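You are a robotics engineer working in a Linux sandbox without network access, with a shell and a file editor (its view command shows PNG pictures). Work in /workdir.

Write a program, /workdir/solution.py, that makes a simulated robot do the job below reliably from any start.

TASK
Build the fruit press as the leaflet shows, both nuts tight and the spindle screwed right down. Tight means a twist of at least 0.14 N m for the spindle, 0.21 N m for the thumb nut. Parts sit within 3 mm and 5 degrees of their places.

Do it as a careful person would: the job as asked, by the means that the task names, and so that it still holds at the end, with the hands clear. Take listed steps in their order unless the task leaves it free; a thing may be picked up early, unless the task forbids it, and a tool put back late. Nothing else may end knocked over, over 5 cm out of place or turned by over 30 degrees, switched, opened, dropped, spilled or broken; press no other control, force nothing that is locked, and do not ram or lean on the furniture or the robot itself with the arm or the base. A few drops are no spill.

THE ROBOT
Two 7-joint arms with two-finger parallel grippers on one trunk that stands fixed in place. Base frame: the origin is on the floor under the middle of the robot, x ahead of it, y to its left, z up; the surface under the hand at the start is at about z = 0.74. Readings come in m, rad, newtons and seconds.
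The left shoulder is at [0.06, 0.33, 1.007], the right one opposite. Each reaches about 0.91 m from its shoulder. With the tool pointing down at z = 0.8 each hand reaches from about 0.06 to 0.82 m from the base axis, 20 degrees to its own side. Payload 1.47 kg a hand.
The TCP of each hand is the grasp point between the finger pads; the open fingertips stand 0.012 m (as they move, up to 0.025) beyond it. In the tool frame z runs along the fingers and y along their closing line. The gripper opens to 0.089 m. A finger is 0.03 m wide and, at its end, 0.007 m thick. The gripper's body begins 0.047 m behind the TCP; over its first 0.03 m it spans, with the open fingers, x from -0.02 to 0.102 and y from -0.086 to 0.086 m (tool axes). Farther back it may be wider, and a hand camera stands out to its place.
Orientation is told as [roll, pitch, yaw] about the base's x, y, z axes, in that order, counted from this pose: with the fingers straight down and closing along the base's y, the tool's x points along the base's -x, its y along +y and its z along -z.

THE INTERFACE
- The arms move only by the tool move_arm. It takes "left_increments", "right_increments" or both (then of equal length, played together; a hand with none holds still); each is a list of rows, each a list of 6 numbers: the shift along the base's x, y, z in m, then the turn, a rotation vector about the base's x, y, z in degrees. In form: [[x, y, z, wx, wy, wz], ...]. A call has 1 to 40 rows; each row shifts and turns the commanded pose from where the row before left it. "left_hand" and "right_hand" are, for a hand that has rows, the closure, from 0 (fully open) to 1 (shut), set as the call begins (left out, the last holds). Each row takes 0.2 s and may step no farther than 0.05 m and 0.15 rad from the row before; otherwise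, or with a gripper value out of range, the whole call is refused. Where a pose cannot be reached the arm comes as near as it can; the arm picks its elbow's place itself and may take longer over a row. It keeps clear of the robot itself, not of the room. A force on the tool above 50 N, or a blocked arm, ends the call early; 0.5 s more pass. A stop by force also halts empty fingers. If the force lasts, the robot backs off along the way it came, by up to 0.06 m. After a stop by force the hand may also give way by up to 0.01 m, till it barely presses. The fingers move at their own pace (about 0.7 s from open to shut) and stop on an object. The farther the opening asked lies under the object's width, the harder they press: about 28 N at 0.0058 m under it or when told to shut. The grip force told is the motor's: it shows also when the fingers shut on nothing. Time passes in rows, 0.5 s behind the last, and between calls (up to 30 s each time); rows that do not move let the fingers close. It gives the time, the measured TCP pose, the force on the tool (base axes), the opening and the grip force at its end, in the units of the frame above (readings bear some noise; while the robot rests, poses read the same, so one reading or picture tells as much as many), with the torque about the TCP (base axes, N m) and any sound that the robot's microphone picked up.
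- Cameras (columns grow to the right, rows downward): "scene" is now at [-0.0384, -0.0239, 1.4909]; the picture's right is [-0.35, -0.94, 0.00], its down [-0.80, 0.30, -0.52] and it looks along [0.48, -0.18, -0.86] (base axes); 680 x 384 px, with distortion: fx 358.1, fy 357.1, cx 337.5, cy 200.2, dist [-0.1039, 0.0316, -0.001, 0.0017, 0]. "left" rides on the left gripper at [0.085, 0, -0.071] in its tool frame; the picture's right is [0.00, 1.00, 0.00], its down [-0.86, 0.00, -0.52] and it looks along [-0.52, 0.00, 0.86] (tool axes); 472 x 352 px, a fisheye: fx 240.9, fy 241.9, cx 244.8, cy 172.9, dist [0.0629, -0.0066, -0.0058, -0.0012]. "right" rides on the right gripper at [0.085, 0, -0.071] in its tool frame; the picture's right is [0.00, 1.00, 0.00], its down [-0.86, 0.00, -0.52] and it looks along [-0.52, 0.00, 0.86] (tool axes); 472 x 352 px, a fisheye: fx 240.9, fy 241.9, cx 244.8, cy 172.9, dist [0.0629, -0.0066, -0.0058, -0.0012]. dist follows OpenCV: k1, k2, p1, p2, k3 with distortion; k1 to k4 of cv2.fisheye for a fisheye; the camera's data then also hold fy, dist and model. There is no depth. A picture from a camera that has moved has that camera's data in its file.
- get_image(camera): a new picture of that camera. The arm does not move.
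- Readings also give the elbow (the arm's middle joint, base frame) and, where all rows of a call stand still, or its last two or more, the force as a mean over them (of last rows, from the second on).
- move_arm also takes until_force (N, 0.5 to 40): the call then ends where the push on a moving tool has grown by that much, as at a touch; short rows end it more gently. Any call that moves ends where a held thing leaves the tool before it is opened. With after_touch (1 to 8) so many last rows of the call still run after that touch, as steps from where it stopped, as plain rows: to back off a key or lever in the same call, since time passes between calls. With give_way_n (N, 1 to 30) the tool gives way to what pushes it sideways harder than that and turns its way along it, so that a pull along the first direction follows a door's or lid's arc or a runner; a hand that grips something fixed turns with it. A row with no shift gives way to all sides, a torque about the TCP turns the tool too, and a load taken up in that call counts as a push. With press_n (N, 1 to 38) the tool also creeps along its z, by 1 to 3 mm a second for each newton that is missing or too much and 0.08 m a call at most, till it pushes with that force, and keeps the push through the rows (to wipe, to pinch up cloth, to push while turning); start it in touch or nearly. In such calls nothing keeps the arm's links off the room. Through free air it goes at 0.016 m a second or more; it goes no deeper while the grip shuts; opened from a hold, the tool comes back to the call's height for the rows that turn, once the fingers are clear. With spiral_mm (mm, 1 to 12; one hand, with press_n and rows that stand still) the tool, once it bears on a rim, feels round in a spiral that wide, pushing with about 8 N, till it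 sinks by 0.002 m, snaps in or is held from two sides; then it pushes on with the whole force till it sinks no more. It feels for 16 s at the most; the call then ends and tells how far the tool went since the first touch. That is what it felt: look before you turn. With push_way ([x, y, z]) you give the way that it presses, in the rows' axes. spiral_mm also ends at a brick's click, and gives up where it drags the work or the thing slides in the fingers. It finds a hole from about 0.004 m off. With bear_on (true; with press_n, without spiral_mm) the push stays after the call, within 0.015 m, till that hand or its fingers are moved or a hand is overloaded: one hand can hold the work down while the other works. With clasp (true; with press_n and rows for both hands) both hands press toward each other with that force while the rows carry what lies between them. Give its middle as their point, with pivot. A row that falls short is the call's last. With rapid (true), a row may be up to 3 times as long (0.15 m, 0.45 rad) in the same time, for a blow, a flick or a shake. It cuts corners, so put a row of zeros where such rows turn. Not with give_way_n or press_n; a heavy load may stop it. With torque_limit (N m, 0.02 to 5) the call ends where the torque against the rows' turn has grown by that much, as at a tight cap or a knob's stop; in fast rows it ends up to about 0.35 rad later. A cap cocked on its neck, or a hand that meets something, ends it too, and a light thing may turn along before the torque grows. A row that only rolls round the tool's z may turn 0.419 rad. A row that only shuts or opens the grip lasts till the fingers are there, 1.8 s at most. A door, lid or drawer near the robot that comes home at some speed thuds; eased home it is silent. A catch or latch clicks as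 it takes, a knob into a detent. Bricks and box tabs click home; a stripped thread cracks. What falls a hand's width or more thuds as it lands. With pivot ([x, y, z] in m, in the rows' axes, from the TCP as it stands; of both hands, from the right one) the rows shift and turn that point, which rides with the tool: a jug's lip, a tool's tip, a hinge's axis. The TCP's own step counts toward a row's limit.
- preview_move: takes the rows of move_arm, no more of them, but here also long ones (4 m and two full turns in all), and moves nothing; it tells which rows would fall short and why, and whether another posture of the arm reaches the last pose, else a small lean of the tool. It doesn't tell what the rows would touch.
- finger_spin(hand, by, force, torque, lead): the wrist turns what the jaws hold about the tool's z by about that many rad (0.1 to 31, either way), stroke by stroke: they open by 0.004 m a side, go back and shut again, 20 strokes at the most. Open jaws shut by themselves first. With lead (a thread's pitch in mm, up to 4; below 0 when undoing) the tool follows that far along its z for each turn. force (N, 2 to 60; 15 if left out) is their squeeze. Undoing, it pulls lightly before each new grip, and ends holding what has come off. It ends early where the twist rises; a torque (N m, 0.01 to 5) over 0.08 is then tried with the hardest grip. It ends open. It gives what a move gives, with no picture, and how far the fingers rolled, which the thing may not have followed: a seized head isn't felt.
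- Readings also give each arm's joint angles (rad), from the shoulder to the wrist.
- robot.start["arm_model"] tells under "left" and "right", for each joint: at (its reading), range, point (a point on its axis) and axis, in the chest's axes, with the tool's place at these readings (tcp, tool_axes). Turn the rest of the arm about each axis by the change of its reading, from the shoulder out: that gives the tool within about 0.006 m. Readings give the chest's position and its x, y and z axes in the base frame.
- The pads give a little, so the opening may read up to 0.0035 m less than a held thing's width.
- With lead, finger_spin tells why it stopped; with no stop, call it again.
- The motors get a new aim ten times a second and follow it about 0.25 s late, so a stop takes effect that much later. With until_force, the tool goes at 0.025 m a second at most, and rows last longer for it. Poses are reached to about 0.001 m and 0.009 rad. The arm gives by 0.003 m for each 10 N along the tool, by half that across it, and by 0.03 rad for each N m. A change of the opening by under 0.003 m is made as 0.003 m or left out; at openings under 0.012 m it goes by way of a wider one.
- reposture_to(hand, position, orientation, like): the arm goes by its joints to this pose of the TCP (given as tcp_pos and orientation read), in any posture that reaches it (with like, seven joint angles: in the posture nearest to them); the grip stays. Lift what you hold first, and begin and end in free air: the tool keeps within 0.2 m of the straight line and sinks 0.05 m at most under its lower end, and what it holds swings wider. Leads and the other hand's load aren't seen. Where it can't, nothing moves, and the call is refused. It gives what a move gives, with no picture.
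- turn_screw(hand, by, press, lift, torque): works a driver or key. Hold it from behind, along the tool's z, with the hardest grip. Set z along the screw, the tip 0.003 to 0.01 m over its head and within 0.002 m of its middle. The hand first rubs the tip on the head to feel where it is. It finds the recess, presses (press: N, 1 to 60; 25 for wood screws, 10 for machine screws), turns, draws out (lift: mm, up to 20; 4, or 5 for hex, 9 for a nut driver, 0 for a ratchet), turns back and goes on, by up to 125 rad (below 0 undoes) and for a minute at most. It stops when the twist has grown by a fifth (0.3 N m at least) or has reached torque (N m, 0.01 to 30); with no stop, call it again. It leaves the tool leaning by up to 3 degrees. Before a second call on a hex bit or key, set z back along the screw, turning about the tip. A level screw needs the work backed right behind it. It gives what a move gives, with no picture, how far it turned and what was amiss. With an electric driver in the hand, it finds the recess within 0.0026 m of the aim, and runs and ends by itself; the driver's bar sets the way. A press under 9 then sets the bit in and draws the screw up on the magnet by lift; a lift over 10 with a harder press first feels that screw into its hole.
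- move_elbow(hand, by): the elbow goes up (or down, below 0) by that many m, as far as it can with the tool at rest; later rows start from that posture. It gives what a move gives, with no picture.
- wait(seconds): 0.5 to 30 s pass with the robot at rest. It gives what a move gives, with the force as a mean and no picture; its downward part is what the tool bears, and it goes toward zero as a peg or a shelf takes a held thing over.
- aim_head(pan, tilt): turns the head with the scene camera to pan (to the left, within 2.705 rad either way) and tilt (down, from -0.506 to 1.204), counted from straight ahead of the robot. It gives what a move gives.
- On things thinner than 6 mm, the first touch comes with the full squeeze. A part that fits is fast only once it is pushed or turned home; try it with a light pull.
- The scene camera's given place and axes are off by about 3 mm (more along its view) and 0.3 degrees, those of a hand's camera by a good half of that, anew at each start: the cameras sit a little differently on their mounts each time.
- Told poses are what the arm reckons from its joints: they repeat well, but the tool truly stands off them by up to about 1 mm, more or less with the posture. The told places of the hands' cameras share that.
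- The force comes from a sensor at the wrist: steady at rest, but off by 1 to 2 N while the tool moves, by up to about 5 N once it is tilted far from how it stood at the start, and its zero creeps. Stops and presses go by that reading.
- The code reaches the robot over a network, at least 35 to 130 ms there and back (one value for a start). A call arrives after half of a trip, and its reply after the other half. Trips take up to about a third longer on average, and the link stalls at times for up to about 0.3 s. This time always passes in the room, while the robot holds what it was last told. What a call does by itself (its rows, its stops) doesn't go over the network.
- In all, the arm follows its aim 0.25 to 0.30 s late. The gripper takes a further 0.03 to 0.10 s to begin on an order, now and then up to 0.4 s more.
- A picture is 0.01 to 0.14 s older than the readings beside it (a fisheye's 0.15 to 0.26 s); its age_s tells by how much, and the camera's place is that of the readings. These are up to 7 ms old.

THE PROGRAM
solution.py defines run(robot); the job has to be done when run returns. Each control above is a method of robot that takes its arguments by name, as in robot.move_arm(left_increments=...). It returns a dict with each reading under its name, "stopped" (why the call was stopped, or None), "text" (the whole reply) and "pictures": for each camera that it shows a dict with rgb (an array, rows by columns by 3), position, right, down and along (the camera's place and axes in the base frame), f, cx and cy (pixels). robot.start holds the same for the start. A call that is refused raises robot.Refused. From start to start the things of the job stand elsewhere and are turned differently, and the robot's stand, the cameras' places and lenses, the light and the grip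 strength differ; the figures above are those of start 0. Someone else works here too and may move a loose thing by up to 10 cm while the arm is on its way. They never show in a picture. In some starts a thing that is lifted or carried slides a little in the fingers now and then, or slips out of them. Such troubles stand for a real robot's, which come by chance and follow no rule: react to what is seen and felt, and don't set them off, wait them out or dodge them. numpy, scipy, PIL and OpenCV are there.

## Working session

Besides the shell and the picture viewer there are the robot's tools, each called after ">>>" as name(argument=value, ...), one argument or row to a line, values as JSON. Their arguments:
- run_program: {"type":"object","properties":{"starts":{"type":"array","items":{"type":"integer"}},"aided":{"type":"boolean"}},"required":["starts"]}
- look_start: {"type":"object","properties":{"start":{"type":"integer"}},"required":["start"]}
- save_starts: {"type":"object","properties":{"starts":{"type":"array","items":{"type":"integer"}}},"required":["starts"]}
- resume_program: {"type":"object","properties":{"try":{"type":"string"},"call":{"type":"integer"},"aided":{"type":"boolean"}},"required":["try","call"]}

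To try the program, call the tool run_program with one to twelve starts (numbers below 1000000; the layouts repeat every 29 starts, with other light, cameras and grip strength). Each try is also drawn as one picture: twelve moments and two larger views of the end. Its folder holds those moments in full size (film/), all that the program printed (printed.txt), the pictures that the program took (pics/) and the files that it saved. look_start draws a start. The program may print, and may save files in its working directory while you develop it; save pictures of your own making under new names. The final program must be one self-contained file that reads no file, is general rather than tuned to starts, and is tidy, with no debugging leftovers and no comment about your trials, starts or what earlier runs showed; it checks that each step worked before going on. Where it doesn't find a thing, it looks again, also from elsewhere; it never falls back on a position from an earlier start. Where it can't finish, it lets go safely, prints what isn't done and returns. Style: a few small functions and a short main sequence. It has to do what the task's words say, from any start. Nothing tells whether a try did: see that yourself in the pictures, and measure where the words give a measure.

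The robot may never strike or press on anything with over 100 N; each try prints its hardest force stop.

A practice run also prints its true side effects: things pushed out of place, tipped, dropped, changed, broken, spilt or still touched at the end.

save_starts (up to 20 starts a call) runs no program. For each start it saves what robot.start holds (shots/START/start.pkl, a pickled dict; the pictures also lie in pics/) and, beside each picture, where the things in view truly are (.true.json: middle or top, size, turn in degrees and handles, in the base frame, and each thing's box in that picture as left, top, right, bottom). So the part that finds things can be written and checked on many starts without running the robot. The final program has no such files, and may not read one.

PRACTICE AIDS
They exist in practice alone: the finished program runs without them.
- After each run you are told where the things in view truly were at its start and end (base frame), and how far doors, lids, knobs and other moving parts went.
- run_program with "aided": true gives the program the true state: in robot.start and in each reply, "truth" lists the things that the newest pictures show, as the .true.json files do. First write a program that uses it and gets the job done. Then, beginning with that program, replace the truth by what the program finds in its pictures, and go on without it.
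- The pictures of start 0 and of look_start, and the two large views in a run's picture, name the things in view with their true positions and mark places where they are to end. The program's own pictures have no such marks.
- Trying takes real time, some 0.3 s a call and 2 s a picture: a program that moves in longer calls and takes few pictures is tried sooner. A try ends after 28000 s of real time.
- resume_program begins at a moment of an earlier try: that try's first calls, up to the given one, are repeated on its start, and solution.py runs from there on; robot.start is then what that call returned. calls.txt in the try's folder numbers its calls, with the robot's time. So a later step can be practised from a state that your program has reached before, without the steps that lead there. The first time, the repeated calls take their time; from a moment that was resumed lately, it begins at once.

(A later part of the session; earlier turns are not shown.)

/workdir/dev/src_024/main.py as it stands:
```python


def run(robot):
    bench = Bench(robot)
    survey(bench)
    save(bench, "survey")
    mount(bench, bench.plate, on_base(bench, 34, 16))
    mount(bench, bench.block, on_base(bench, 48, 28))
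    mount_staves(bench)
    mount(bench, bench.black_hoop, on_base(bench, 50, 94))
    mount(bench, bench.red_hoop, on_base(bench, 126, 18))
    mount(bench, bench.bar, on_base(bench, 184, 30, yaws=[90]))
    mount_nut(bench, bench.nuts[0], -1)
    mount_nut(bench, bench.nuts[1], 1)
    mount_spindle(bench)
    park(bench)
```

```bash
cd /workdir; ls; wc -l src/*.py; cat src/plan.py
```

```text
dev
pics
runs
shots
solution.py
src
start0
  155 src/geometry.py
  162 src/hand.py
  147 src/look.py
   23 src/main.py
   60 src/parts.py
  346 src/plan.py
   68 src/search.py
  302 src/steps.py
  120 src/vision.py
 1383 total


# ---------------------------------------------------------------- things and how to hold them

APPROACH = 55 * MM
UPRIGHT = np.eye(4)


@dataclasses.dataclass(eq=False)
class Grip:
    """The tool's pose in a part's frame, the part's width there, and how awkward it is."""
    pose: np.ndarray
    width: float
    cost: float

    @property
    def shut(self):
        return round(self.width, 3)

    @property
    def wide(self):
        return round(self.width + 14 * MM, 3)

    @property
    def loose(self):
        return round(self.width + 4 * MM, 3)


def pinch(width, x, z, lean, bearing=0, cost=0.0):
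    """A grip whose fingers point at (x, 0) and whose lowest corner is at the height z, in mm."""
    tip = np.array([x, 0, z + 15 * abs(np.sin(np.radians(lean)))]) * MM
    return Grip(backed(aimed(tip, bearing, lean), finger_reach(width * MM)), width * MM, cost + (lean / 45) ** 2)


def regripped(turn, grip):
    return Grip(turn @ grip.pose, grip.width, grip.cost)


def overturned(grip):
    """The same grip with the camera on the other side."""
    return Grip(grip.pose @ yawed(180), grip.width, grip.cost + 1.5)


def turned(degrees, grip, out=0):
    """A grip moved out along the part's y, in mm, and then turned about its z."""
    return regripped(yawed(degrees) @ frame((0, out * MM, 0)), grip)


def stave_grip(x, z, lean):
    """A grip on a stave's top, the cheaper the more of the pads bears on it."""
    grip = pinch(12, x, z, lean)
    across, _, along = apply(inverse(grip.pose), np.mgrid[-10.5:11, 0:1, 70.5:107].reshape(3, -1).T * MM).T
    grip.cost += 300 / max(1, np.sum((np.abs(across) < 15 * MM) & (along < finger_reach(grip.width))))
    return grip


def flat_grips(width, height, slants, turn, cost):
    """Grips, from (lean, z) pairs, on a part that lies with its axis at a height. Slanting ones can stand it up."""
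    return [turned(turn, pinch(width, height - 1.7 - 15 * np.cos(np.radians(lean)), z, -lean, 0, cost)) for lean, z in slants]


LEANS = range(-45, 46, 15)
SLANTS = [(35, 80), (45, 80), (55, 80), *itertools.product((70, 90), (10, 40, 70))]
PLATE_GRIPS = [pinch(24, 0, 17, lean) for lean in LEANS]
BLOCK_GRIPS = [pinch(44, -lean / 5, 100, lean) for lean in LEANS] + flat_grips(44, 12, ((55, 95), (70, 50), (90, 50)), 0, 2)
BLOCK_GRIPS += [regripped(flipped(BLOCK), grip) for grip in BLOCK_GRIPS if tilt_of(grip.pose) > 40]
STAVE_GRIPS = [stave_grip(x - lean / 4.5, z - abs(lean) / 20, lean) for lean in (-15, 0, 15) for x in range(-8, 9, 4) for z in (99, 93, 87)]
STAVE_GRIPS += [turned(90, pinch(22, -lean / 4.5, 87, lean, cost=2)) for lean in (-15, 0, 15)]
STAVE_GRIPS += flat_grips(12, 11, SLANTS, 0, 5) + flat_grips(22, 6, SLANTS, 90, 5)
LUG_GRIPS = [pinch(14, 83 - lean / 10, 1.5, side * lean, 90 - 90 * side, (lean / 20) ** 2) for lean in range(5, 31, 5) for side in (-1, 1)]
RIM_GRIPS = [turned(angle, pinch(18.3, -lean / 4, 9 - abs(lean) / 5, lean, bearing), 57)
             for angle in range(0, 180, 30) for lean in range(-30, 31, 15) for bearing in (0, 180)]
WALL_GRIPS = [turned(angle, pinch(4, -lean / 4, 3, lean, bearing, 3), 64.5)
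              for angle in (0, 45, 135) for lean in range(-30, 31, 15) for bearing in (0, 180)]
BAR_GRIPS = [pinch(32, x, 3, lean, cost=abs(x) / 30) for x in (-50, -25, 0, 25, 50) for lean in LEANS]
NUT_GRIPS = [pinch(29.5, 0, 4 - abs(lean) / 20, lean, cost=abs(lean) / 15) for lean in LEANS]
NUT_GRIPS += [pinch(29.5, -1.5, 1.7, -45, cost=4), regripped(flipped(NUT), pinch(29.5, 8, 1.7, -45, cost=4))]
HANDLE_GRIPS = [regripped(frame((x * MM, 0, 57.5 * MM), (90, 0, 0)), pinch(13.6, 0, -5 - abs(lean) / 9, lean, bearing, 8))
                for x in (-33, 33) for lean in (-18, 0, 18) for bearing in (0, 180)]
SHAFT_GRIPS = [grip for roll in (83, 90, 97) for grip in flat_grips(13.5, 9.4, ((55, 8), (64, 11), (84, 5), (84, 17)), roll, 1)]
SPINDLE_GRIPS = [pinch(24, 0, 47, 0), *SHAFT_GRIPS, *map(overturned, SHAFT_GRIPS), *HANDLE_GRIPS]


@dataclasses.dataclass(eq=False)
class Thing:
    """Something on the table. It looks the same turned by `period` degrees about its z, and may rest in several ways."""
    name: str
    shape: Shape
    colour: tuple = None
    period: int = 360
    grips: list = ()
    rests: list = (UPRIGHT,)
    pose: np.ndarray = None

    @property
    def middle(self):
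        return frame(self.shape.middle)

    def twins(self):
        flips = [UPRIGHT, flipped(STAVE)] if self.shape is STAVE else [UPRIGHT]
        return [yawed(angle) @ flip for angle in range(0, 360, self.period) for flip in flips]


@dataclasses.dataclass(eq=False)
class Seat:
    """Poses for a part in the frame of an anchor, and how far it slides down into them."""
    anchor: Thing
    places: list
    depth: float
    threaded: bool = False


def overhang(tool, thing, held):
    """How far a held thing sticks out level from the line that the fingers close on. It may swing down about that line."""
    across = np.cross(tool[:3, 1], (0, 0, 1))
    lever = across @ (tool @ inverse(held) @ thing.middle - tool)[:3, 3]
    return across * np.clip(3 * lever, -0.15, 0.15) * (abs(lever) > 0.02 and tilt_of(tool @ inverse(held)) > 150)


class Bench:
    """What is known of the table, and the hands that work at it."""

    def __init__(self, robot):
        latest = dict(robot.start)
        self.right, self.left = self.hands = [Hand(robot, side, latest) for side in ("right", "left")]
        self.busy, self.mishaps = self.left, []
        self.table = Thing("table", None, pose=UPRIGHT)
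        self.leaflet = Thing("leaflet", LEAFLET)
        self.base = Thing("base", BASE, RED, 1)
        self.rack = Thing("rack", RACK, PALE_WOOD, 180)
        self.holder = Thing("holder", HOLDER, PALE_WOOD, 180)
        self.plate = Thing("plate", PLATE, DARK_WOOD, 15, PLATE_GRIPS)
        self.block = Thing("block", BLOCK, STEEL, 15, BLOCK_GRIPS, [UPRIGHT, *FALLEN_BLOCK])
        self.staves = [Thing("stave", STAVE, BRIGHT_WOOD, 180, STAVE_GRIPS, [UPRIGHT, *FALLEN_STAVE]) for _ in POCKETS]
        self.black_hoop = Thing("black hoop", BLACK_HOOP, BLACK, 180, LUG_GRIPS + WALL_GRIPS)
        self.red_hoop = Thing("red hoop", RED_HOOP, RED, 180, RIM_GRIPS)
        self.bar = Thing("crossbar", BAR, RED, 180, BAR_GRIPS)
        self.nuts = [Thing("thumb nut", NUT, BRASS, 15, NUT_GRIPS, [UPRIGHT, *FALLEN_NUT]) for _ in range(2)]
        self.spindle = Thing("spindle", SPINDLE, STEEL + HANDLE, 180, SPINDLE_GRIPS, [shifted(UPRIGHT, z=4 * MM), *LYING_SPINDLE])
        self.things = [self.leaflet, self.base, self.rack, *self.staves, self.black_hoop, self.red_hoop, self.bar,
                       self.block, self.plate, self.holder, *self.nuts, self.spindle]

    @property
    def area(self):
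        """The corners of the part of the table that the parts lie on."""
        if self.base.pose is None:
            return np.array([(0.25, -0.6), (0.75, 0.2)])
        return self.base.pose[:2, 3] + [(-0.24, -0.67), (0.42, 0.55)]

    def bodies(self, *but):
        return [(thing.shape, thing.pose) for thing in self.things if thing.pose is not None and thing not in but]

    def racked(self):
        """The staves that stand in the rack."""
        return [stave for stave in self.staves if stave.pose is not None
                and any(apart(stave.pose, self.rack.pose @ pocket) < 5 * MM for pocket in POCKETS)]

    def looks(self, thing):
        """The shape to look for, which for the rack includes its staves, and the bodies that may hide it."""
        if thing is not self.rack:
            return thing.shape, self.bodies(thing)
        places = [inverse(thing.pose) @ stave.pose for stave in self.racked()] if thing.pose is not None else POCKETS
        staves = [Solid(*sizes, place[:3, 3] / MM) for place in places for sizes in STAVE_SIZES]
        return Shape(*RACK.solids, *staves), self.bodies(thing, *self.racked())

    def put(self, thing, pose):
        """Note a thing's pose. The rack's staves go with it."""
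        if thing is self.rack:
            for stave, pocket in zip(self.staves, POCKETS) if thing.pose is None else ():
                stave.pose = pose @ pocket
            for stave in self.racked() if thing.pose is not None else ():
                stave.pose = pose @ inverse(thing.pose) @ stave.pose
        thing.pose = pose

    def free_spots(self, thing, rest):
        """Points on the table with room for a thing turned as given, well apart, the nearest to the press first."""
        spots = table_grid(*self.base.pose[:2, 3] + [(-0.15, -0.45), (0.16, 0.4)], 0.025).reshape(-1, 3)
        taken = np.vstack([apply(pose, shape.points) for shape, pose in self.bodies(thing)])
        room = np.linalg.norm(spots[:, None, :2] - taken[:, :2], axis=-1).min(1)
        needed, found = 0.04 + np.ptp(apply(rest, thing.shape.points)[:, :2], axis=0).max() / 2, []
        for spot in sorted(spots[room > min(needed, 0.85 * room.max())], key=lambda spot: np.linalg.norm(spot - apply(self.base.pose, (0.04, 0, 0)))):
            if all(np.linalg.norm(spot - other) > 0.06 for other in found):
                found.append(spot)
        return found[:8]

    def table_stops(self, thing):
        """Seats on the table for a thing, in the ways it can rest."""
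        rests = {STAVE: [UPRIGHT, *FALLEN_STAVE[:2]], BLOCK: [UPRIGHT, FALLEN_BLOCK[0]], SPINDLE: [LYING_SPINDLE[0], UPRIGHT],
                 NUT: [UPRIGHT, shifted(FALLEN_NUT[1], z=8 * MM)]}.get(thing.shape, [UPRIGHT])
        for rest in rests:
            turn = thing.period if rest is UPRIGHT or thing.shape is STAVE else 360
            for spot, yaw in itertools.product(self.free_spots(thing, rest), range(0, turn, 45)):
                yield Seat(self.table, [frame(spot, (0, 0, yaw)) @ rest], 0)

    def stopovers(self, thing):
        """Seats where a thing can be put down for a new grip."""
        if thing.shape is STAVE and abs(thing.pose[2, 2]) > 0.95:
            empty = [pocket for pocket in POCKETS if all(apart(stave.pose, self.rack.pose @ pocket) > 5 * MM for stave in self.racked())]
            empty.sort(key=lambda pocket: apart(self.rack.pose @ pocket, self.base.pose))
            yield from (Seat(self.rack, [pocket], 11 * MM) for pocket in empty[:6])
        yield from self.table_stops(thing)

    def room(self, hand, tool, opening, *but):
        """How far gripper and forearm stay from the table, the wall at its right end and all things but the named ones."""
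        shape, bodies, forearm = gripper(opening), self.bodies(*but), hand.forearm(tool)
        _, right, low = apply(tool, shape.points).min(0)
        arm = [other.distance(apply(inverse(pose), forearm), 0.08).min() - 0.055
               for other, pose in bodies if pose[2, 3] + other.middle[2] + other.radius > forearm[:, 2].min() - 0.08]
        return min(gap(shape, tool, bodies), *arm, 8 * (low - TABLE_Z), right - self.area[0, 1] + 0.06)

    def sky(self, tool, load=None):
        """The pose above a tool's at which it and its load, a (thing, grip pose) pair, pass over everything."""
        low = apply(tool, gripper(0.02).points)[:, 2].min()
        if load:
            low = min(low, apply(tool @ inverse(load[1]), load[0].shape.points)[:, 2].min()) - np.linalg.norm(overhang(tool, *load))
        high = max(TABLE_Z + 0.214, *(pose[2, 3] + shape.high[2] for shape, pose in self.bodies(self.leaflet, load and load[0])), 0)
        return shifted(tool, z=max(0, high + 15 * MM - low))


# ---------------------------------------------------------------- choosing a way

@dataclasses.dataclass
class Plan:
    hand: Hand
    thing: Thing
    grip: Grip
    pick: np.ndarray
    lift: list
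    seat: Seat
    place: np.ndarray
    cost: float

    @property
    def goal(self):
        return self.seat.anchor.pose @ self.place


def strain(hand, tool):
    """How awkward a tool pose is for an arm. Infinite where it cannot take it."""
    stretch, twist = hand.wrist(tool)
    spread = np.linalg.norm((apply(tool, (0, 0, -0.247)) - hand.shoulder)[:2])
    beside = np.linalg.norm((apply(tool, [(0.09, 0, -0.08), (0, 0, -0.2)]) - hand.shoulder * (1, -1, 1))[:, :2], axis=1).min()
    if not 0.125 < stretch < FULL_STRETCH + 0.5 * MM or abs(twist) > 155 or spread < 0.19 or beside < 0.225 or tilt_of(tool) > 65:
        return np.inf
    return (twist / 180) ** 4 + (tilt_of(tool) / 90) ** 2 + max(0, stretch - 0.6) * 10 + max(0, 0.24 - stretch) * 10


def way_up(bench, hand, tool, load, aside=(0, 0)):
    """The poses from a tool's up to its sky, or None if the gripper or its load would touch something."""
    thing, grip = load

    def room_for_load(pose):
        return gap(thing.shape, pose @ inverse(grip.pose), bench.bodies(thing))

    rise, slack, path = bench.sky(tool, (thing, grip.pose))[2, 3] - tool[2, 3], min(0, room_for_load(tool)) - 1.5 * MM, []
    for height in [*(z for z in np.cumsum(np.arange(4, 60, 5)) * MM if z < rise), rise]:
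        pose = hand.within_reach(shifted(tool, *aside, height))
        if room_for_load(pose) < min(3 * MM, np.linalg.norm((pose - tool)[:2, 3]) + slack) or bench.room(hand, pose, grip.loose, thing) < -0.5 * MM:
            return None
        path.append(pose)
    return path


def crowding(room):
    return np.inf if room < -0.5 * MM else 3 * max(0, 1 - room / (10 * MM)) ** 2


@functools.cache
def starts(hand, thing, grip):
    """The twins of a thing at which an arm can take it by a grip, as (strain, twin) pairs."""
    pairs = [(strain(hand, thing.pose @ twin @ grip.pose), number) for number, twin in enumerate(thing.twins)]
    return [pair for pair in pairs if pair[0] < np.inf]


@functools.cache
def ends(hand, thing, grip, seat):
    """The places and twins in a seat at which an arm can hold a thing by a grip, with the strain."""
    found = []
    for place, twin in itertools.product(range(len(seat.places)), range(len(thing.twins))):
        tool = seat.anchor.pose @ seat.places[place] @ thing.twins[twin] @ grip.pose
        if (cost := strain(hand, tool)) < np.inf and hand.wrist(shifted(tool, z=seat.depth + 5 * MM))[0] < FULL_STRETCH + 0.5 * MM:
            found.append((cost, (place, twin)))
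    return found


@functools.cache
def picking(bench, hand, thing, grip, twin):
    """How crowded a grip on a thing is, the tool's pose for it and the way up from there."""
    tool = thing.pose @ thing.twins[twin] @ grip.pose
    room = bench.room(hand, tool, grip.shut - 3 * MM, thing)
    for back in (0, 0.02, APPROACH):
        room = min(room, bench.room(hand, backed(tool, back), grip.wide, thing)) if crowding(room) < np.inf else room
    asides = [(0, 0)] + [around(size, angle)[:2] for size in (0.025, 0.05) for angle in range(0, 360, 45)]
    if crowding(room) < np.inf and gap(gripper(grip.wide), tool, [(thing.shape, thing.pose)]) > 0.5 * MM:
        for aside in asides if thing.shape is BAR or tilt_of(thing.pose) < 170 else asides[:1]:
            if lift := way_up(bench, hand, tool, (thing, grip), aside):
                return crowding(room), tool, lift
    return np.inf, None, None


@functools.cache
def placing(bench, hand, thing, grip, seat, end):
    """How crowded it is to hold a thing in a seat."""
    tool = seat.anchor.pose @ seat.places[end[0]] @ thing.twins[end[1]] @ grip.pose
    cost = crowding(min(bench.room(hand, tool, opening, thing) for opening in (grip.shut, grip.loose)))
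    return cost if cost < np.inf and way_up(bench, hand, tool, (thing, grip)) else np.inf


def choose(bench, things, seat, kind):
    """The easiest way to bring one of the things, which are like `kind`, straight into a seat, or None."""
    options, best = [], None
    for thing, hand, grip in itertools.product(things, bench.hands, kind.grips):
        cost = grip.cost + 0.8 * (hand is not bench.busy) + 0.6 * sum(bench.mishaps.count(choice) for choice in (hand, grip))
        cost -= 6 * np.linalg.norm(thing.pose[:3, 3] - bench.right.shoulder) * (len(things) > 1)
        options += [(cost + first + last, hand, grip, thing, twin, end)
                    for first, twin in starts(hand, thing, grip) for last, end in ends(hand, kind, grip, seat)]
    for cost, hand, grip, thing, twin, end in sorted(options, key=lambda option: option[0]):
        least = best.cost if best else np.inf
        if cost < least and (cost := cost + placing(bench, hand, kind, grip, seat, end)) < least:
            extra, tool, lift = picking(bench, hand, thing, grip, twin)
            if cost + extra < least:
                best = Plan(hand, thing, grip, tool, lift, seat, seat.places[end[0]] @ kind.twins[end[1]], cost + extra)
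    return best


def next_leg(bench, things, seat):
    """The first leg of a way into a seat, with as few stopovers for a new grip as can be, two at most."""
    for cached in (starts, ends, picking, placing):
        cached.cache_clear()
    if not things:
        raise Trouble("it is lost")
    kind, onward = things[0], {seat: 0}
    if plan := choose(bench, things, seat, kind):
        return plan
    stops = {stop: dataclasses.replace(kind, pose=stop.anchor.pose @ stop.places[0]) for stop in bench.stopovers(kind)}
    for _ in range(2):
        goals, onward, plans = sorted(onward.items(), key=lambda goal: goal[1]), {}, []
        for stop, moved in stops.items():
            costs = (later + leg.cost for goal, later in goals if (leg := choose(bench, [moved], goal, kind)))
            if len(plans) < 6 and (cost := next(costs, None)) is not None:
                onward[stop] = cost
                plans += filter(None, [choose(bench, things, stop, kind)])
        if plans:
            return min(plans, key=lambda plan: plan.cost + onward[plan.seat])
    raise Trouble("there is no way to grip it")
```

```bash
cd /workdir; cat src/steps.py src/main.py
```

```text
# ---------------------------------------------------------------- picking and placing

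PROBES = [(0, 0), (0, 0), *(around(1.5 * MM, angle)[:2] for angle in (0, 180, 90, 270))]


def hover(bench, plan):
    """Look at the thing from just above. Returns how it has shifted from where the plan expects it."""
    hand, thing, planned = plan.hand, plan.thing, plan.thing.pose
    seen, lying = bench.rack if thing in bench.racked() else thing, tilt_of(planned) < 170
    views = [look_at(bench, hand, (planned @ thing.middle)[:3, 3])] if lying else []
    travel(bench, hand, backed(plan.pick, APPROACH), opening=plan.grip.wide)
    pose, match = refit(bench, seen, [*views, hand.look()], seen.pose, (2, 2, 1, 1, 1, 1.5) if lying else (3, 3, 0, 0, 0, 1.5 * (thing.period > 90)))
    log("hover", seen.name, match, (pose - seen.pose)[:3, 3] / MM, turn_of(pose @ inverse(seen.pose)))
    if match < (0.33 if bench.mishaps else 0.45):
        raise Trouble("it is not where it was")
    bench.put(seen, pose)
    return thing.pose @ inverse(planned)


def close_on(hand, tool, grip):
    """Feel the last way to a pose and close the fingers on what should be there."""
    hand.line_up(backed(tool, 28 * MM), tool[:3, 3])
    short = hand.creep(tool, force=4)
    width = hand.grip(0) if short < 3 * MM else 0
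    log("gripped", short / MM, width / MM, hand.read("contact_force"))
    if not -3 * MM < width - grip.width < 2 * MM:
        hand.grip(grip.wide)
        hand.move(backed(tool, APPROACH), pace=0.5)
        raise Trouble("the grip has failed")


def take(bench, plan):
    """Grip a thing and lift it."""
    hand = plan.hand
    if hand.mount is None:
        calibrate(bench, hand)
    change = hover(bench, plan)
    close_on(hand, change @ plan.pick, plan.grip)
    hand.held, plan.thing.pose = plan.grip.pose, None
    hand.move(*(change @ pose for pose in plan.lift[:1] + plan.lift[3::3] + plan.lift[-1:]), pace=0.6)


def in_hand(hand, thing):
    """Measure how a thing sits in the fingers, from the edges that stay when the hand moves.
    Returns the views taken, or none if they do not show it."""
    views, here = [hand.look()], hand.pose
    for turn in (-40, 40):
        hand.move(shifted(here, *around(0.035, bearing_of(hand.shoulder - here[:3, 3]) + turn + 180 * (hand.wrist(here)[0] < 0.3))))
        views.append(hand.look())
    overlay = copy.copy(views[0])
    overlay.images = [view.image for view in views]
    pads = frame(apply(hand.held, (0, 0, 0.015)), (0, 0, bearing_of(hand.held[:3, 1]) - 90))
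    pose, match = None, 0
    for pitches in ((0, 2, 4.5, 8), range(11, 30, 3)):
        slips = [(0, 0, z, 0, side * pitch, 0) for z in (0, -2.5, -5) for pitch in pitches for side in {1, -1 if pitch else 1}]
        found = fit([overlay], thing.shape, here @ inverse(hand.held), (), (1, 0.5, 2, 1, 2, 1), pads, slips) if match < 0.6 else (None, 0)
        pose, match = found if pose is None or found[1] > match + 0.1 else (pose, match)
    change = hand.held @ inverse(here) @ pose
    log("in hand", thing.name, match, "foot", change[:3, 3] / MM, turn_of(change), true_gap(hand, thing, pose, here))
    if match < 0.42:
        return []
    hand.held = inverse(pose) @ here
    return views


def lower(hand, thing, place, seat):
    """Lower the held thing through the mouth of its seat till it bears. Tells whether it got home."""
    home, depth = place @ hand.held, seat.depth
    corners = apply(shifted(place, z=depth + 4 * MM), np.multiply([thing.shape.low, thing.shape.high], (1, 1, 0)))
    hand.line_up(shifted(home, z=depth + 4 * MM), corners)
    hand.creep(shifted(home, z=depth - 8 * MM), force=3, step=1.5 * MM)
    log("mouth", (hand.pose - home)[:3, 3] / MM - (0, 0, depth / MM), turn_of(hand.pose @ inverse(home)), hand.read("contact_force"))
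    if seat.threaded or thing.shape is BAR and (hand.pose - home)[2, 3] > depth - 5 * MM:
        hand.feel_in()
        log("felt", (hand.pose - home)[:3, 3] / MM, hand.read("contact_force"), hand.latest["stopped"], extras(hand.latest))
    if seat.threaded:
        short = hand.creep(shifted(hand.pose, z=8 * MM), force=6, step=2 * MM)
        log("pulled", short / MM, hand.read("contact_force"), hand.latest["stopped"])
        return short > 3 * MM
    if (hand.pose - home)[2, 3] < depth - 5 * MM:
        hand.creep(shifted(hand.pose, z=(home - hand.pose)[2, 3] - 4 * MM), force=8, step=3 * MM)
        hand.move(shifted(hand.pose, z=1.5 * MM))
    log("touch", (hand.pose - home)[:3, 3] / MM, hand.read("contact_force"), hand.read("grip_width") / MM)
    return (hand.pose - home)[2, 3] < 6 * MM


def enter(bench, plan):
    """Bring the held thing into its seat."""
    hand, thing, anchor = plan.hand, plan.thing, plan.seat.anchor
    stand = hand.base if anchor is bench.base else anchor.pose
    for probe in PROBES:
        travel(bench, hand, bench.sky(plan.goal @ hand.held, (thing, hand.held)), (thing, hand.held))
        if not (views := in_hand(hand, thing)):
            continue
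        home = stand @ plan.place @ hand.held
        if bench.room(hand, plan.goal @ hand.held, plan.grip.shut, thing) < -3 * MM or hand.wrist(home)[0] > FULL_STRETCH + 5 * MM:
            raise Trouble("it has slid too far in the fingers")
        above = hand.within_reach(shifted(home, z=plan.seat.depth + 9 * MM))
        travel(bench, hand, shifted(above, z=15 * MM), (thing, hand.held))
        if hand.creep(above, force=4) > 4 * MM:
            continue
        views.append(hand.look())
        for view in views:
            view.blockers.append((thing.shape, view.tool @ inverse(hand.held)))
        shape, others = bench.looks(anchor)
        seen, match = fit(views, shape, stand, others, (1, 1, 0.5, 0, 0, 0.1))
        log("anchor", match, (seen - stand)[:3, 3] / MM, turn_of(seen @ inverse(stand)))
        if lower(hand, thing, seen @ plan.place @ frame((*probe, 0)), plan.seat):
            return
    raise Trouble("it does not go in")


def arc(tool, thing, held):
    """A way down to just above a pose, which lays the held thing level again if it has swung down."""
    out = overhang(tool, thing, held)
    return [shifted(tool, *out[:2] * (1 - cos), np.linalg.norm(out) * sin + 15 * MM) for cos, sin, _ in (around(1, a) for a in (90, 60, 30, 0))]


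def set_down(bench, hand, thing, tool):
    """Lower the held thing onto the table."""
    path = arc(tool, thing, hand.held)
    travel(bench, hand, bench.sky(path[0], (thing, hand.held)), (thing, hand.held))
    if hand.creep(*path, force=6) < 4 * MM:
        hand.creep(shifted(tool, z=-4 * MM), force=3, step=1.5 * MM)
    log("set down", (hand.pose - tool)[:3, 3] / MM, hand.read("contact_force"))


def let_go(bench, plan):
    hand = plan.hand
    hand.held = None
    hand.grip(plan.grip.loose)
    hand.move(backed(hand.pose, 0.04) if plan.thing is bench.spindle else shifted(hand.pose, z=0.04), pace=0.6)


def put_aside(bench, plan):
    """Leave the held thing on a free spot."""
    hand, thing = plan.hand, plan.thing

    def cost(tool):
        rooms = [gap(thing.shape, pose @ inverse(hand.held), bench.bodies()) for pose in arc(tool, thing, hand.held)]
        return strain(hand, tool) + crowding(min(bench.room(hand, tool, plan.grip.loose), *rooms))

    tools = [stop.places[0] @ twin @ hand.held for stop in bench.table_stops(thing) for twin in thing.twins]
    set_down(bench, hand, thing, min(sorted(tools, key=functools.partial(strain, hand))[:60], key=cost))
    let_go(bench, plan)


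def inspect(bench, hand, thing):
    """Measure a thing where it was left: from where the hand is and, if in doubt, from all round."""
    views, turns = [hand.look()], (0, -6, 6, -12, 12, -18, 18) if thing is bench.spindle else (0,)
    for doubt in (False, True):
        views += look_around(bench, hand, (thing.pose @ thing.middle)[:3, 3]) if doubt else []
        pose, match = fit(views, thing.shape, thing.pose, bench.bodies(thing), (1.5, 1.5, 3, 1, 1, 2), thing.middle,
                          [(0, 0, 0, 0, 0, turn) for turn in turns])
        log("sits", thing.name, match, (pose - thing.pose)[:3, 3] / MM, turn_of(pose @ inverse(thing.pose)))
        if match > 0.45:
            return pose
    raise Trouble("it is not as it was left")


def put(bench, plan):
    """Bring the held thing home, let go and see that it sits there."""
    hand, thing = plan.hand, plan.thing
    if plan.seat.anchor is bench.table:
        set_down(bench, hand, thing, plan.goal @ hand.held)
    else:
        enter(bench, plan)
    let_go(bench, plan)
    thing.pose = plan.goal
    pose = inspect(bench, hand, thing)
    if apart(pose @ thing.middle, plan.goal @ thing.middle) > 7 * MM:
        raise Trouble("it is not home")
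    if plan.seat.threaded:
        thing.pose = plan.goal @ yawed(turn_of(inverse(plan.goal) @ pose)[2])


def lies_at(bench, thing, pose):
    """Look for a thing at a pose, or somewhat higher or lower, and note it if it is there."""
    views = look_around(bench, bench.right, (pose @ thing.middle)[:3, 3])
    found, match = fit(views, thing.shape, pose, bench.bodies(thing), (1.5, 1.5, 3, 1, 1, 2), thing.middle,
                       [(0, 0, z, 0, 0, 0) for z in sorted(range(-20, 21, 4), key=abs)])
    log("lies at", thing.name, match, (found - pose)[:3, 3] / MM, turn_of(found @ inverse(pose)))
    if match > 0.5:
        thing.pose = found
    return match > 0.5


def find_again(bench, thing, near, expected=None):
    """Forget where a thing was and look for it: at a pose where it is expected, near a point, or anywhere."""
    if thing in bench.racked():
        locate(bench, bench.rack, bench.rack.pose[:3, 3])
    near = (near if thing.pose is None else thing.pose[:3, 3]) * (1, 1, 0) + (0, 0, TABLE_Z)
    thing.pose = None
    if expected is None or np.linalg.norm((expected[:3, 3] - near)[:2]) > 0.06 + thing.shape.radius or not lies_at(bench, thing, expected):
        locate(bench, thing, near)


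def recover(bench, plan):
    """After a mishap: put down what is still held, and find the thing again."""
    hand = plan.hand
    for _ in range(3):
        if hand.held is not None and hand.read("grip_width") > plan.grip.width / 2:
            with contextlib.suppress(Trouble):
                put_aside(bench, plan)
    hand.held = None
    find_again(bench, plan.thing, hand.pose[:3, 3], plan.goal)


def install(bench, things, seat):
    """Bring one of the things into a seat. Returns which."""
    for _ in range(12):
        plan = None
        try:
            plan = next_leg(bench, [thing for thing in things if thing.pose is not None], seat)
            log("PLAN", plan.thing.name, plan.seat.anchor.name, plan.place[:3, 3] / MM, desc(plan))
            take(bench, plan)
            put(bench, plan)
            if plan.seat is seat:
                bench.mishaps = []
                return plan.thing
        except Trouble as trouble:
            print(f"{things[0].name}: {trouble}")
            if bench.mishaps.count(None) > 1 and not plan:
                raise
            bench.mishaps += [plan.hand, plan.grip] if plan else [None]
            with contextlib.suppress(Trouble):
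                recover(bench, plan) if plan else find_again(bench, things[0], bench.base.pose[:3, 3])
    raise Trouble("it could not be put in its place")


# ---------------------------------------------------------------- screwing

def tighten(bench, thing, grip, pitch, stroke, torque, height):
    """Screw a nut or the spindle down from above until it is tight at its height over the base."""
    hand = bench.right
    thing.pose, match = fit(look_around(bench, hand, (thing.pose @ thing.middle)[:3, 3]), thing.shape, thing.pose, bench.bodies(thing),
                            (1, 1, 2, 0, 0, 5 * (thing.period > 90)), thing.middle)
    axis = thing.pose[:2, 3]
    log("axis", match, apply(inverse(bench.base.pose), thing.pose[:3, 3]) / MM)
    for _ in range(16):
        tool = min((thing.pose @ twin @ grip.pose for twin in thing.twins), key=lambda pose: abs(hand.wrist(pose)[1] - 55))
        if np.linalg.norm((tool - hand.pose)[:2, 3]) > 5 * MM or hand.contorted():
            travel(bench, hand, backed(tool, 28 * MM), opening=grip.wide)
        close_on(hand, tool, grip)
        by = stroke or np.radians(hand.wrist(tool)[1] + 125)
        reply = hand.call("finger_spin", hand=hand.side, by=by, lead=pitch / MM, torque=torque, force=20)
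        left = hand.pose @ inverse(grip.pose)
        thing.pose = frame((*axis, left[2, 3]), (0, 0, bearing_of(left[:3, 0])))
        log("spun", by, hand.wrist(hand.pose)[1], (thing.pose[2, 3] - TABLE_Z) / MM, reply["stopped"], extras(reply))
        hand.move(backed(hand.pose, 28 * MM), opening=grip.wide)
        seen = inspect(bench, hand, thing)
        thing.pose = frame((*axis, seen[2, 3]), (0, 0, bearing_of(seen[:3, 0])))
        if reply["stopped"] and (seen - bench.base.pose)[2, 3] < height + 4 * MM:
            return
    raise Trouble("it does not get tight")


# ---------------------------------------------------------------- the job

def on_base(bench, z, depth, at=(0, 0), yaws=(0,), threaded=False):
    return Seat(bench.base, [frame(np.multiply((*at, z), MM), (0, 0, yaw)) for yaw in yaws], depth * MM, threaded)


def mount(bench, thing, seat):
    locate(bench, thing, thing.pose[:3, 3])
    install(bench, [thing], seat)
    save(bench, thing.name.replace(" ", "_"))


def mount_staves(bench):
    """The slots by the posts take a stave held by its edges, so two end staves are freed first."""
    loose = list(bench.staves)
    locate(bench, bench.rack, bench.rack.pose[:3, 3])
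    for angle in (0, 30, 90, 270, 60, 330, 300, 120, 150, 180, 210, 240):
        choice = loose if angle > 30 else [stave for stave in loose if bench.staves.index(stave) in (2, 3, 8, 9)]
        loose.remove(install(bench, choice, on_base(bench, 34, 16, around(55, angle)[:2], [angle + 90])))
    save(bench, "staves")


def screw_on(bench, thing, seat, grip, **thread):
    """Start a nut or the spindle on its thread and tighten it. If it comes off, it is started anew."""
    for attempt in range(3):
        if not (attempt and lies_at(bench, thing, thing.pose)):
            mount(bench, thing, seat)
        try:
            return tighten(bench, thing, grip, **thread)
        except Trouble as trouble:
            print(f"{thing.name}: {trouble}")
            bench.right.grip(grip.wide)
    raise Trouble("it could not be tightened")


def mount_nut(bench, nut, side):
    seat = on_base(bench, 208, 6, (0, side * 100), threaded=True)
    screw_on(bench, nut, seat, NUT_GRIPS[3], pitch=1.5 * MM, stroke=30, torque=0.3, height=199 * MM)


def mount_spindle(bench):
    seat = on_base(bench, 198, 2, yaws=range(0, 180, 20), threaded=True)
    screw_on(bench, bench.spindle, seat, SPINDLE_GRIPS[0], pitch=4 * MM, stroke=None, torque=0.21, height=181 * MM)


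def run(robot):
    bench = Bench(robot)
    steps = {
        "finding the parts": lambda: survey(bench),
        "plate": lambda: mount(bench, bench.plate, on_base(bench, 34, 16)),
        "block": lambda: mount(bench, bench.block, on_base(bench, 48, 28)),
        "staves": lambda: mount_staves(bench),
        "black hoop": lambda: mount(bench, bench.black_hoop, on_base(bench, 50, 94)),
        "red hoop": lambda: mount(bench, bench.red_hoop, on_base(bench, 126, 18)),
        "crossbar": lambda: mount(bench, bench.bar, on_base(bench, 184, 30, yaws=[90])),
        "first thumb nut": lambda: mount_nut(bench, bench.nuts[0], -1),
        "second thumb nut": lambda: mount_nut(bench, bench.nuts[1], 1),
        "spindle": lambda: mount_spindle(bench),
    }
    for number, (name, step) in enumerate(steps.items()):
        try:
            step()
        except Trouble as trouble:
            print(f"Stopped at the step '{name}': {trouble}. Not done: {', '.join(list(steps)[number:])}.")
            break
    park(bench)
```

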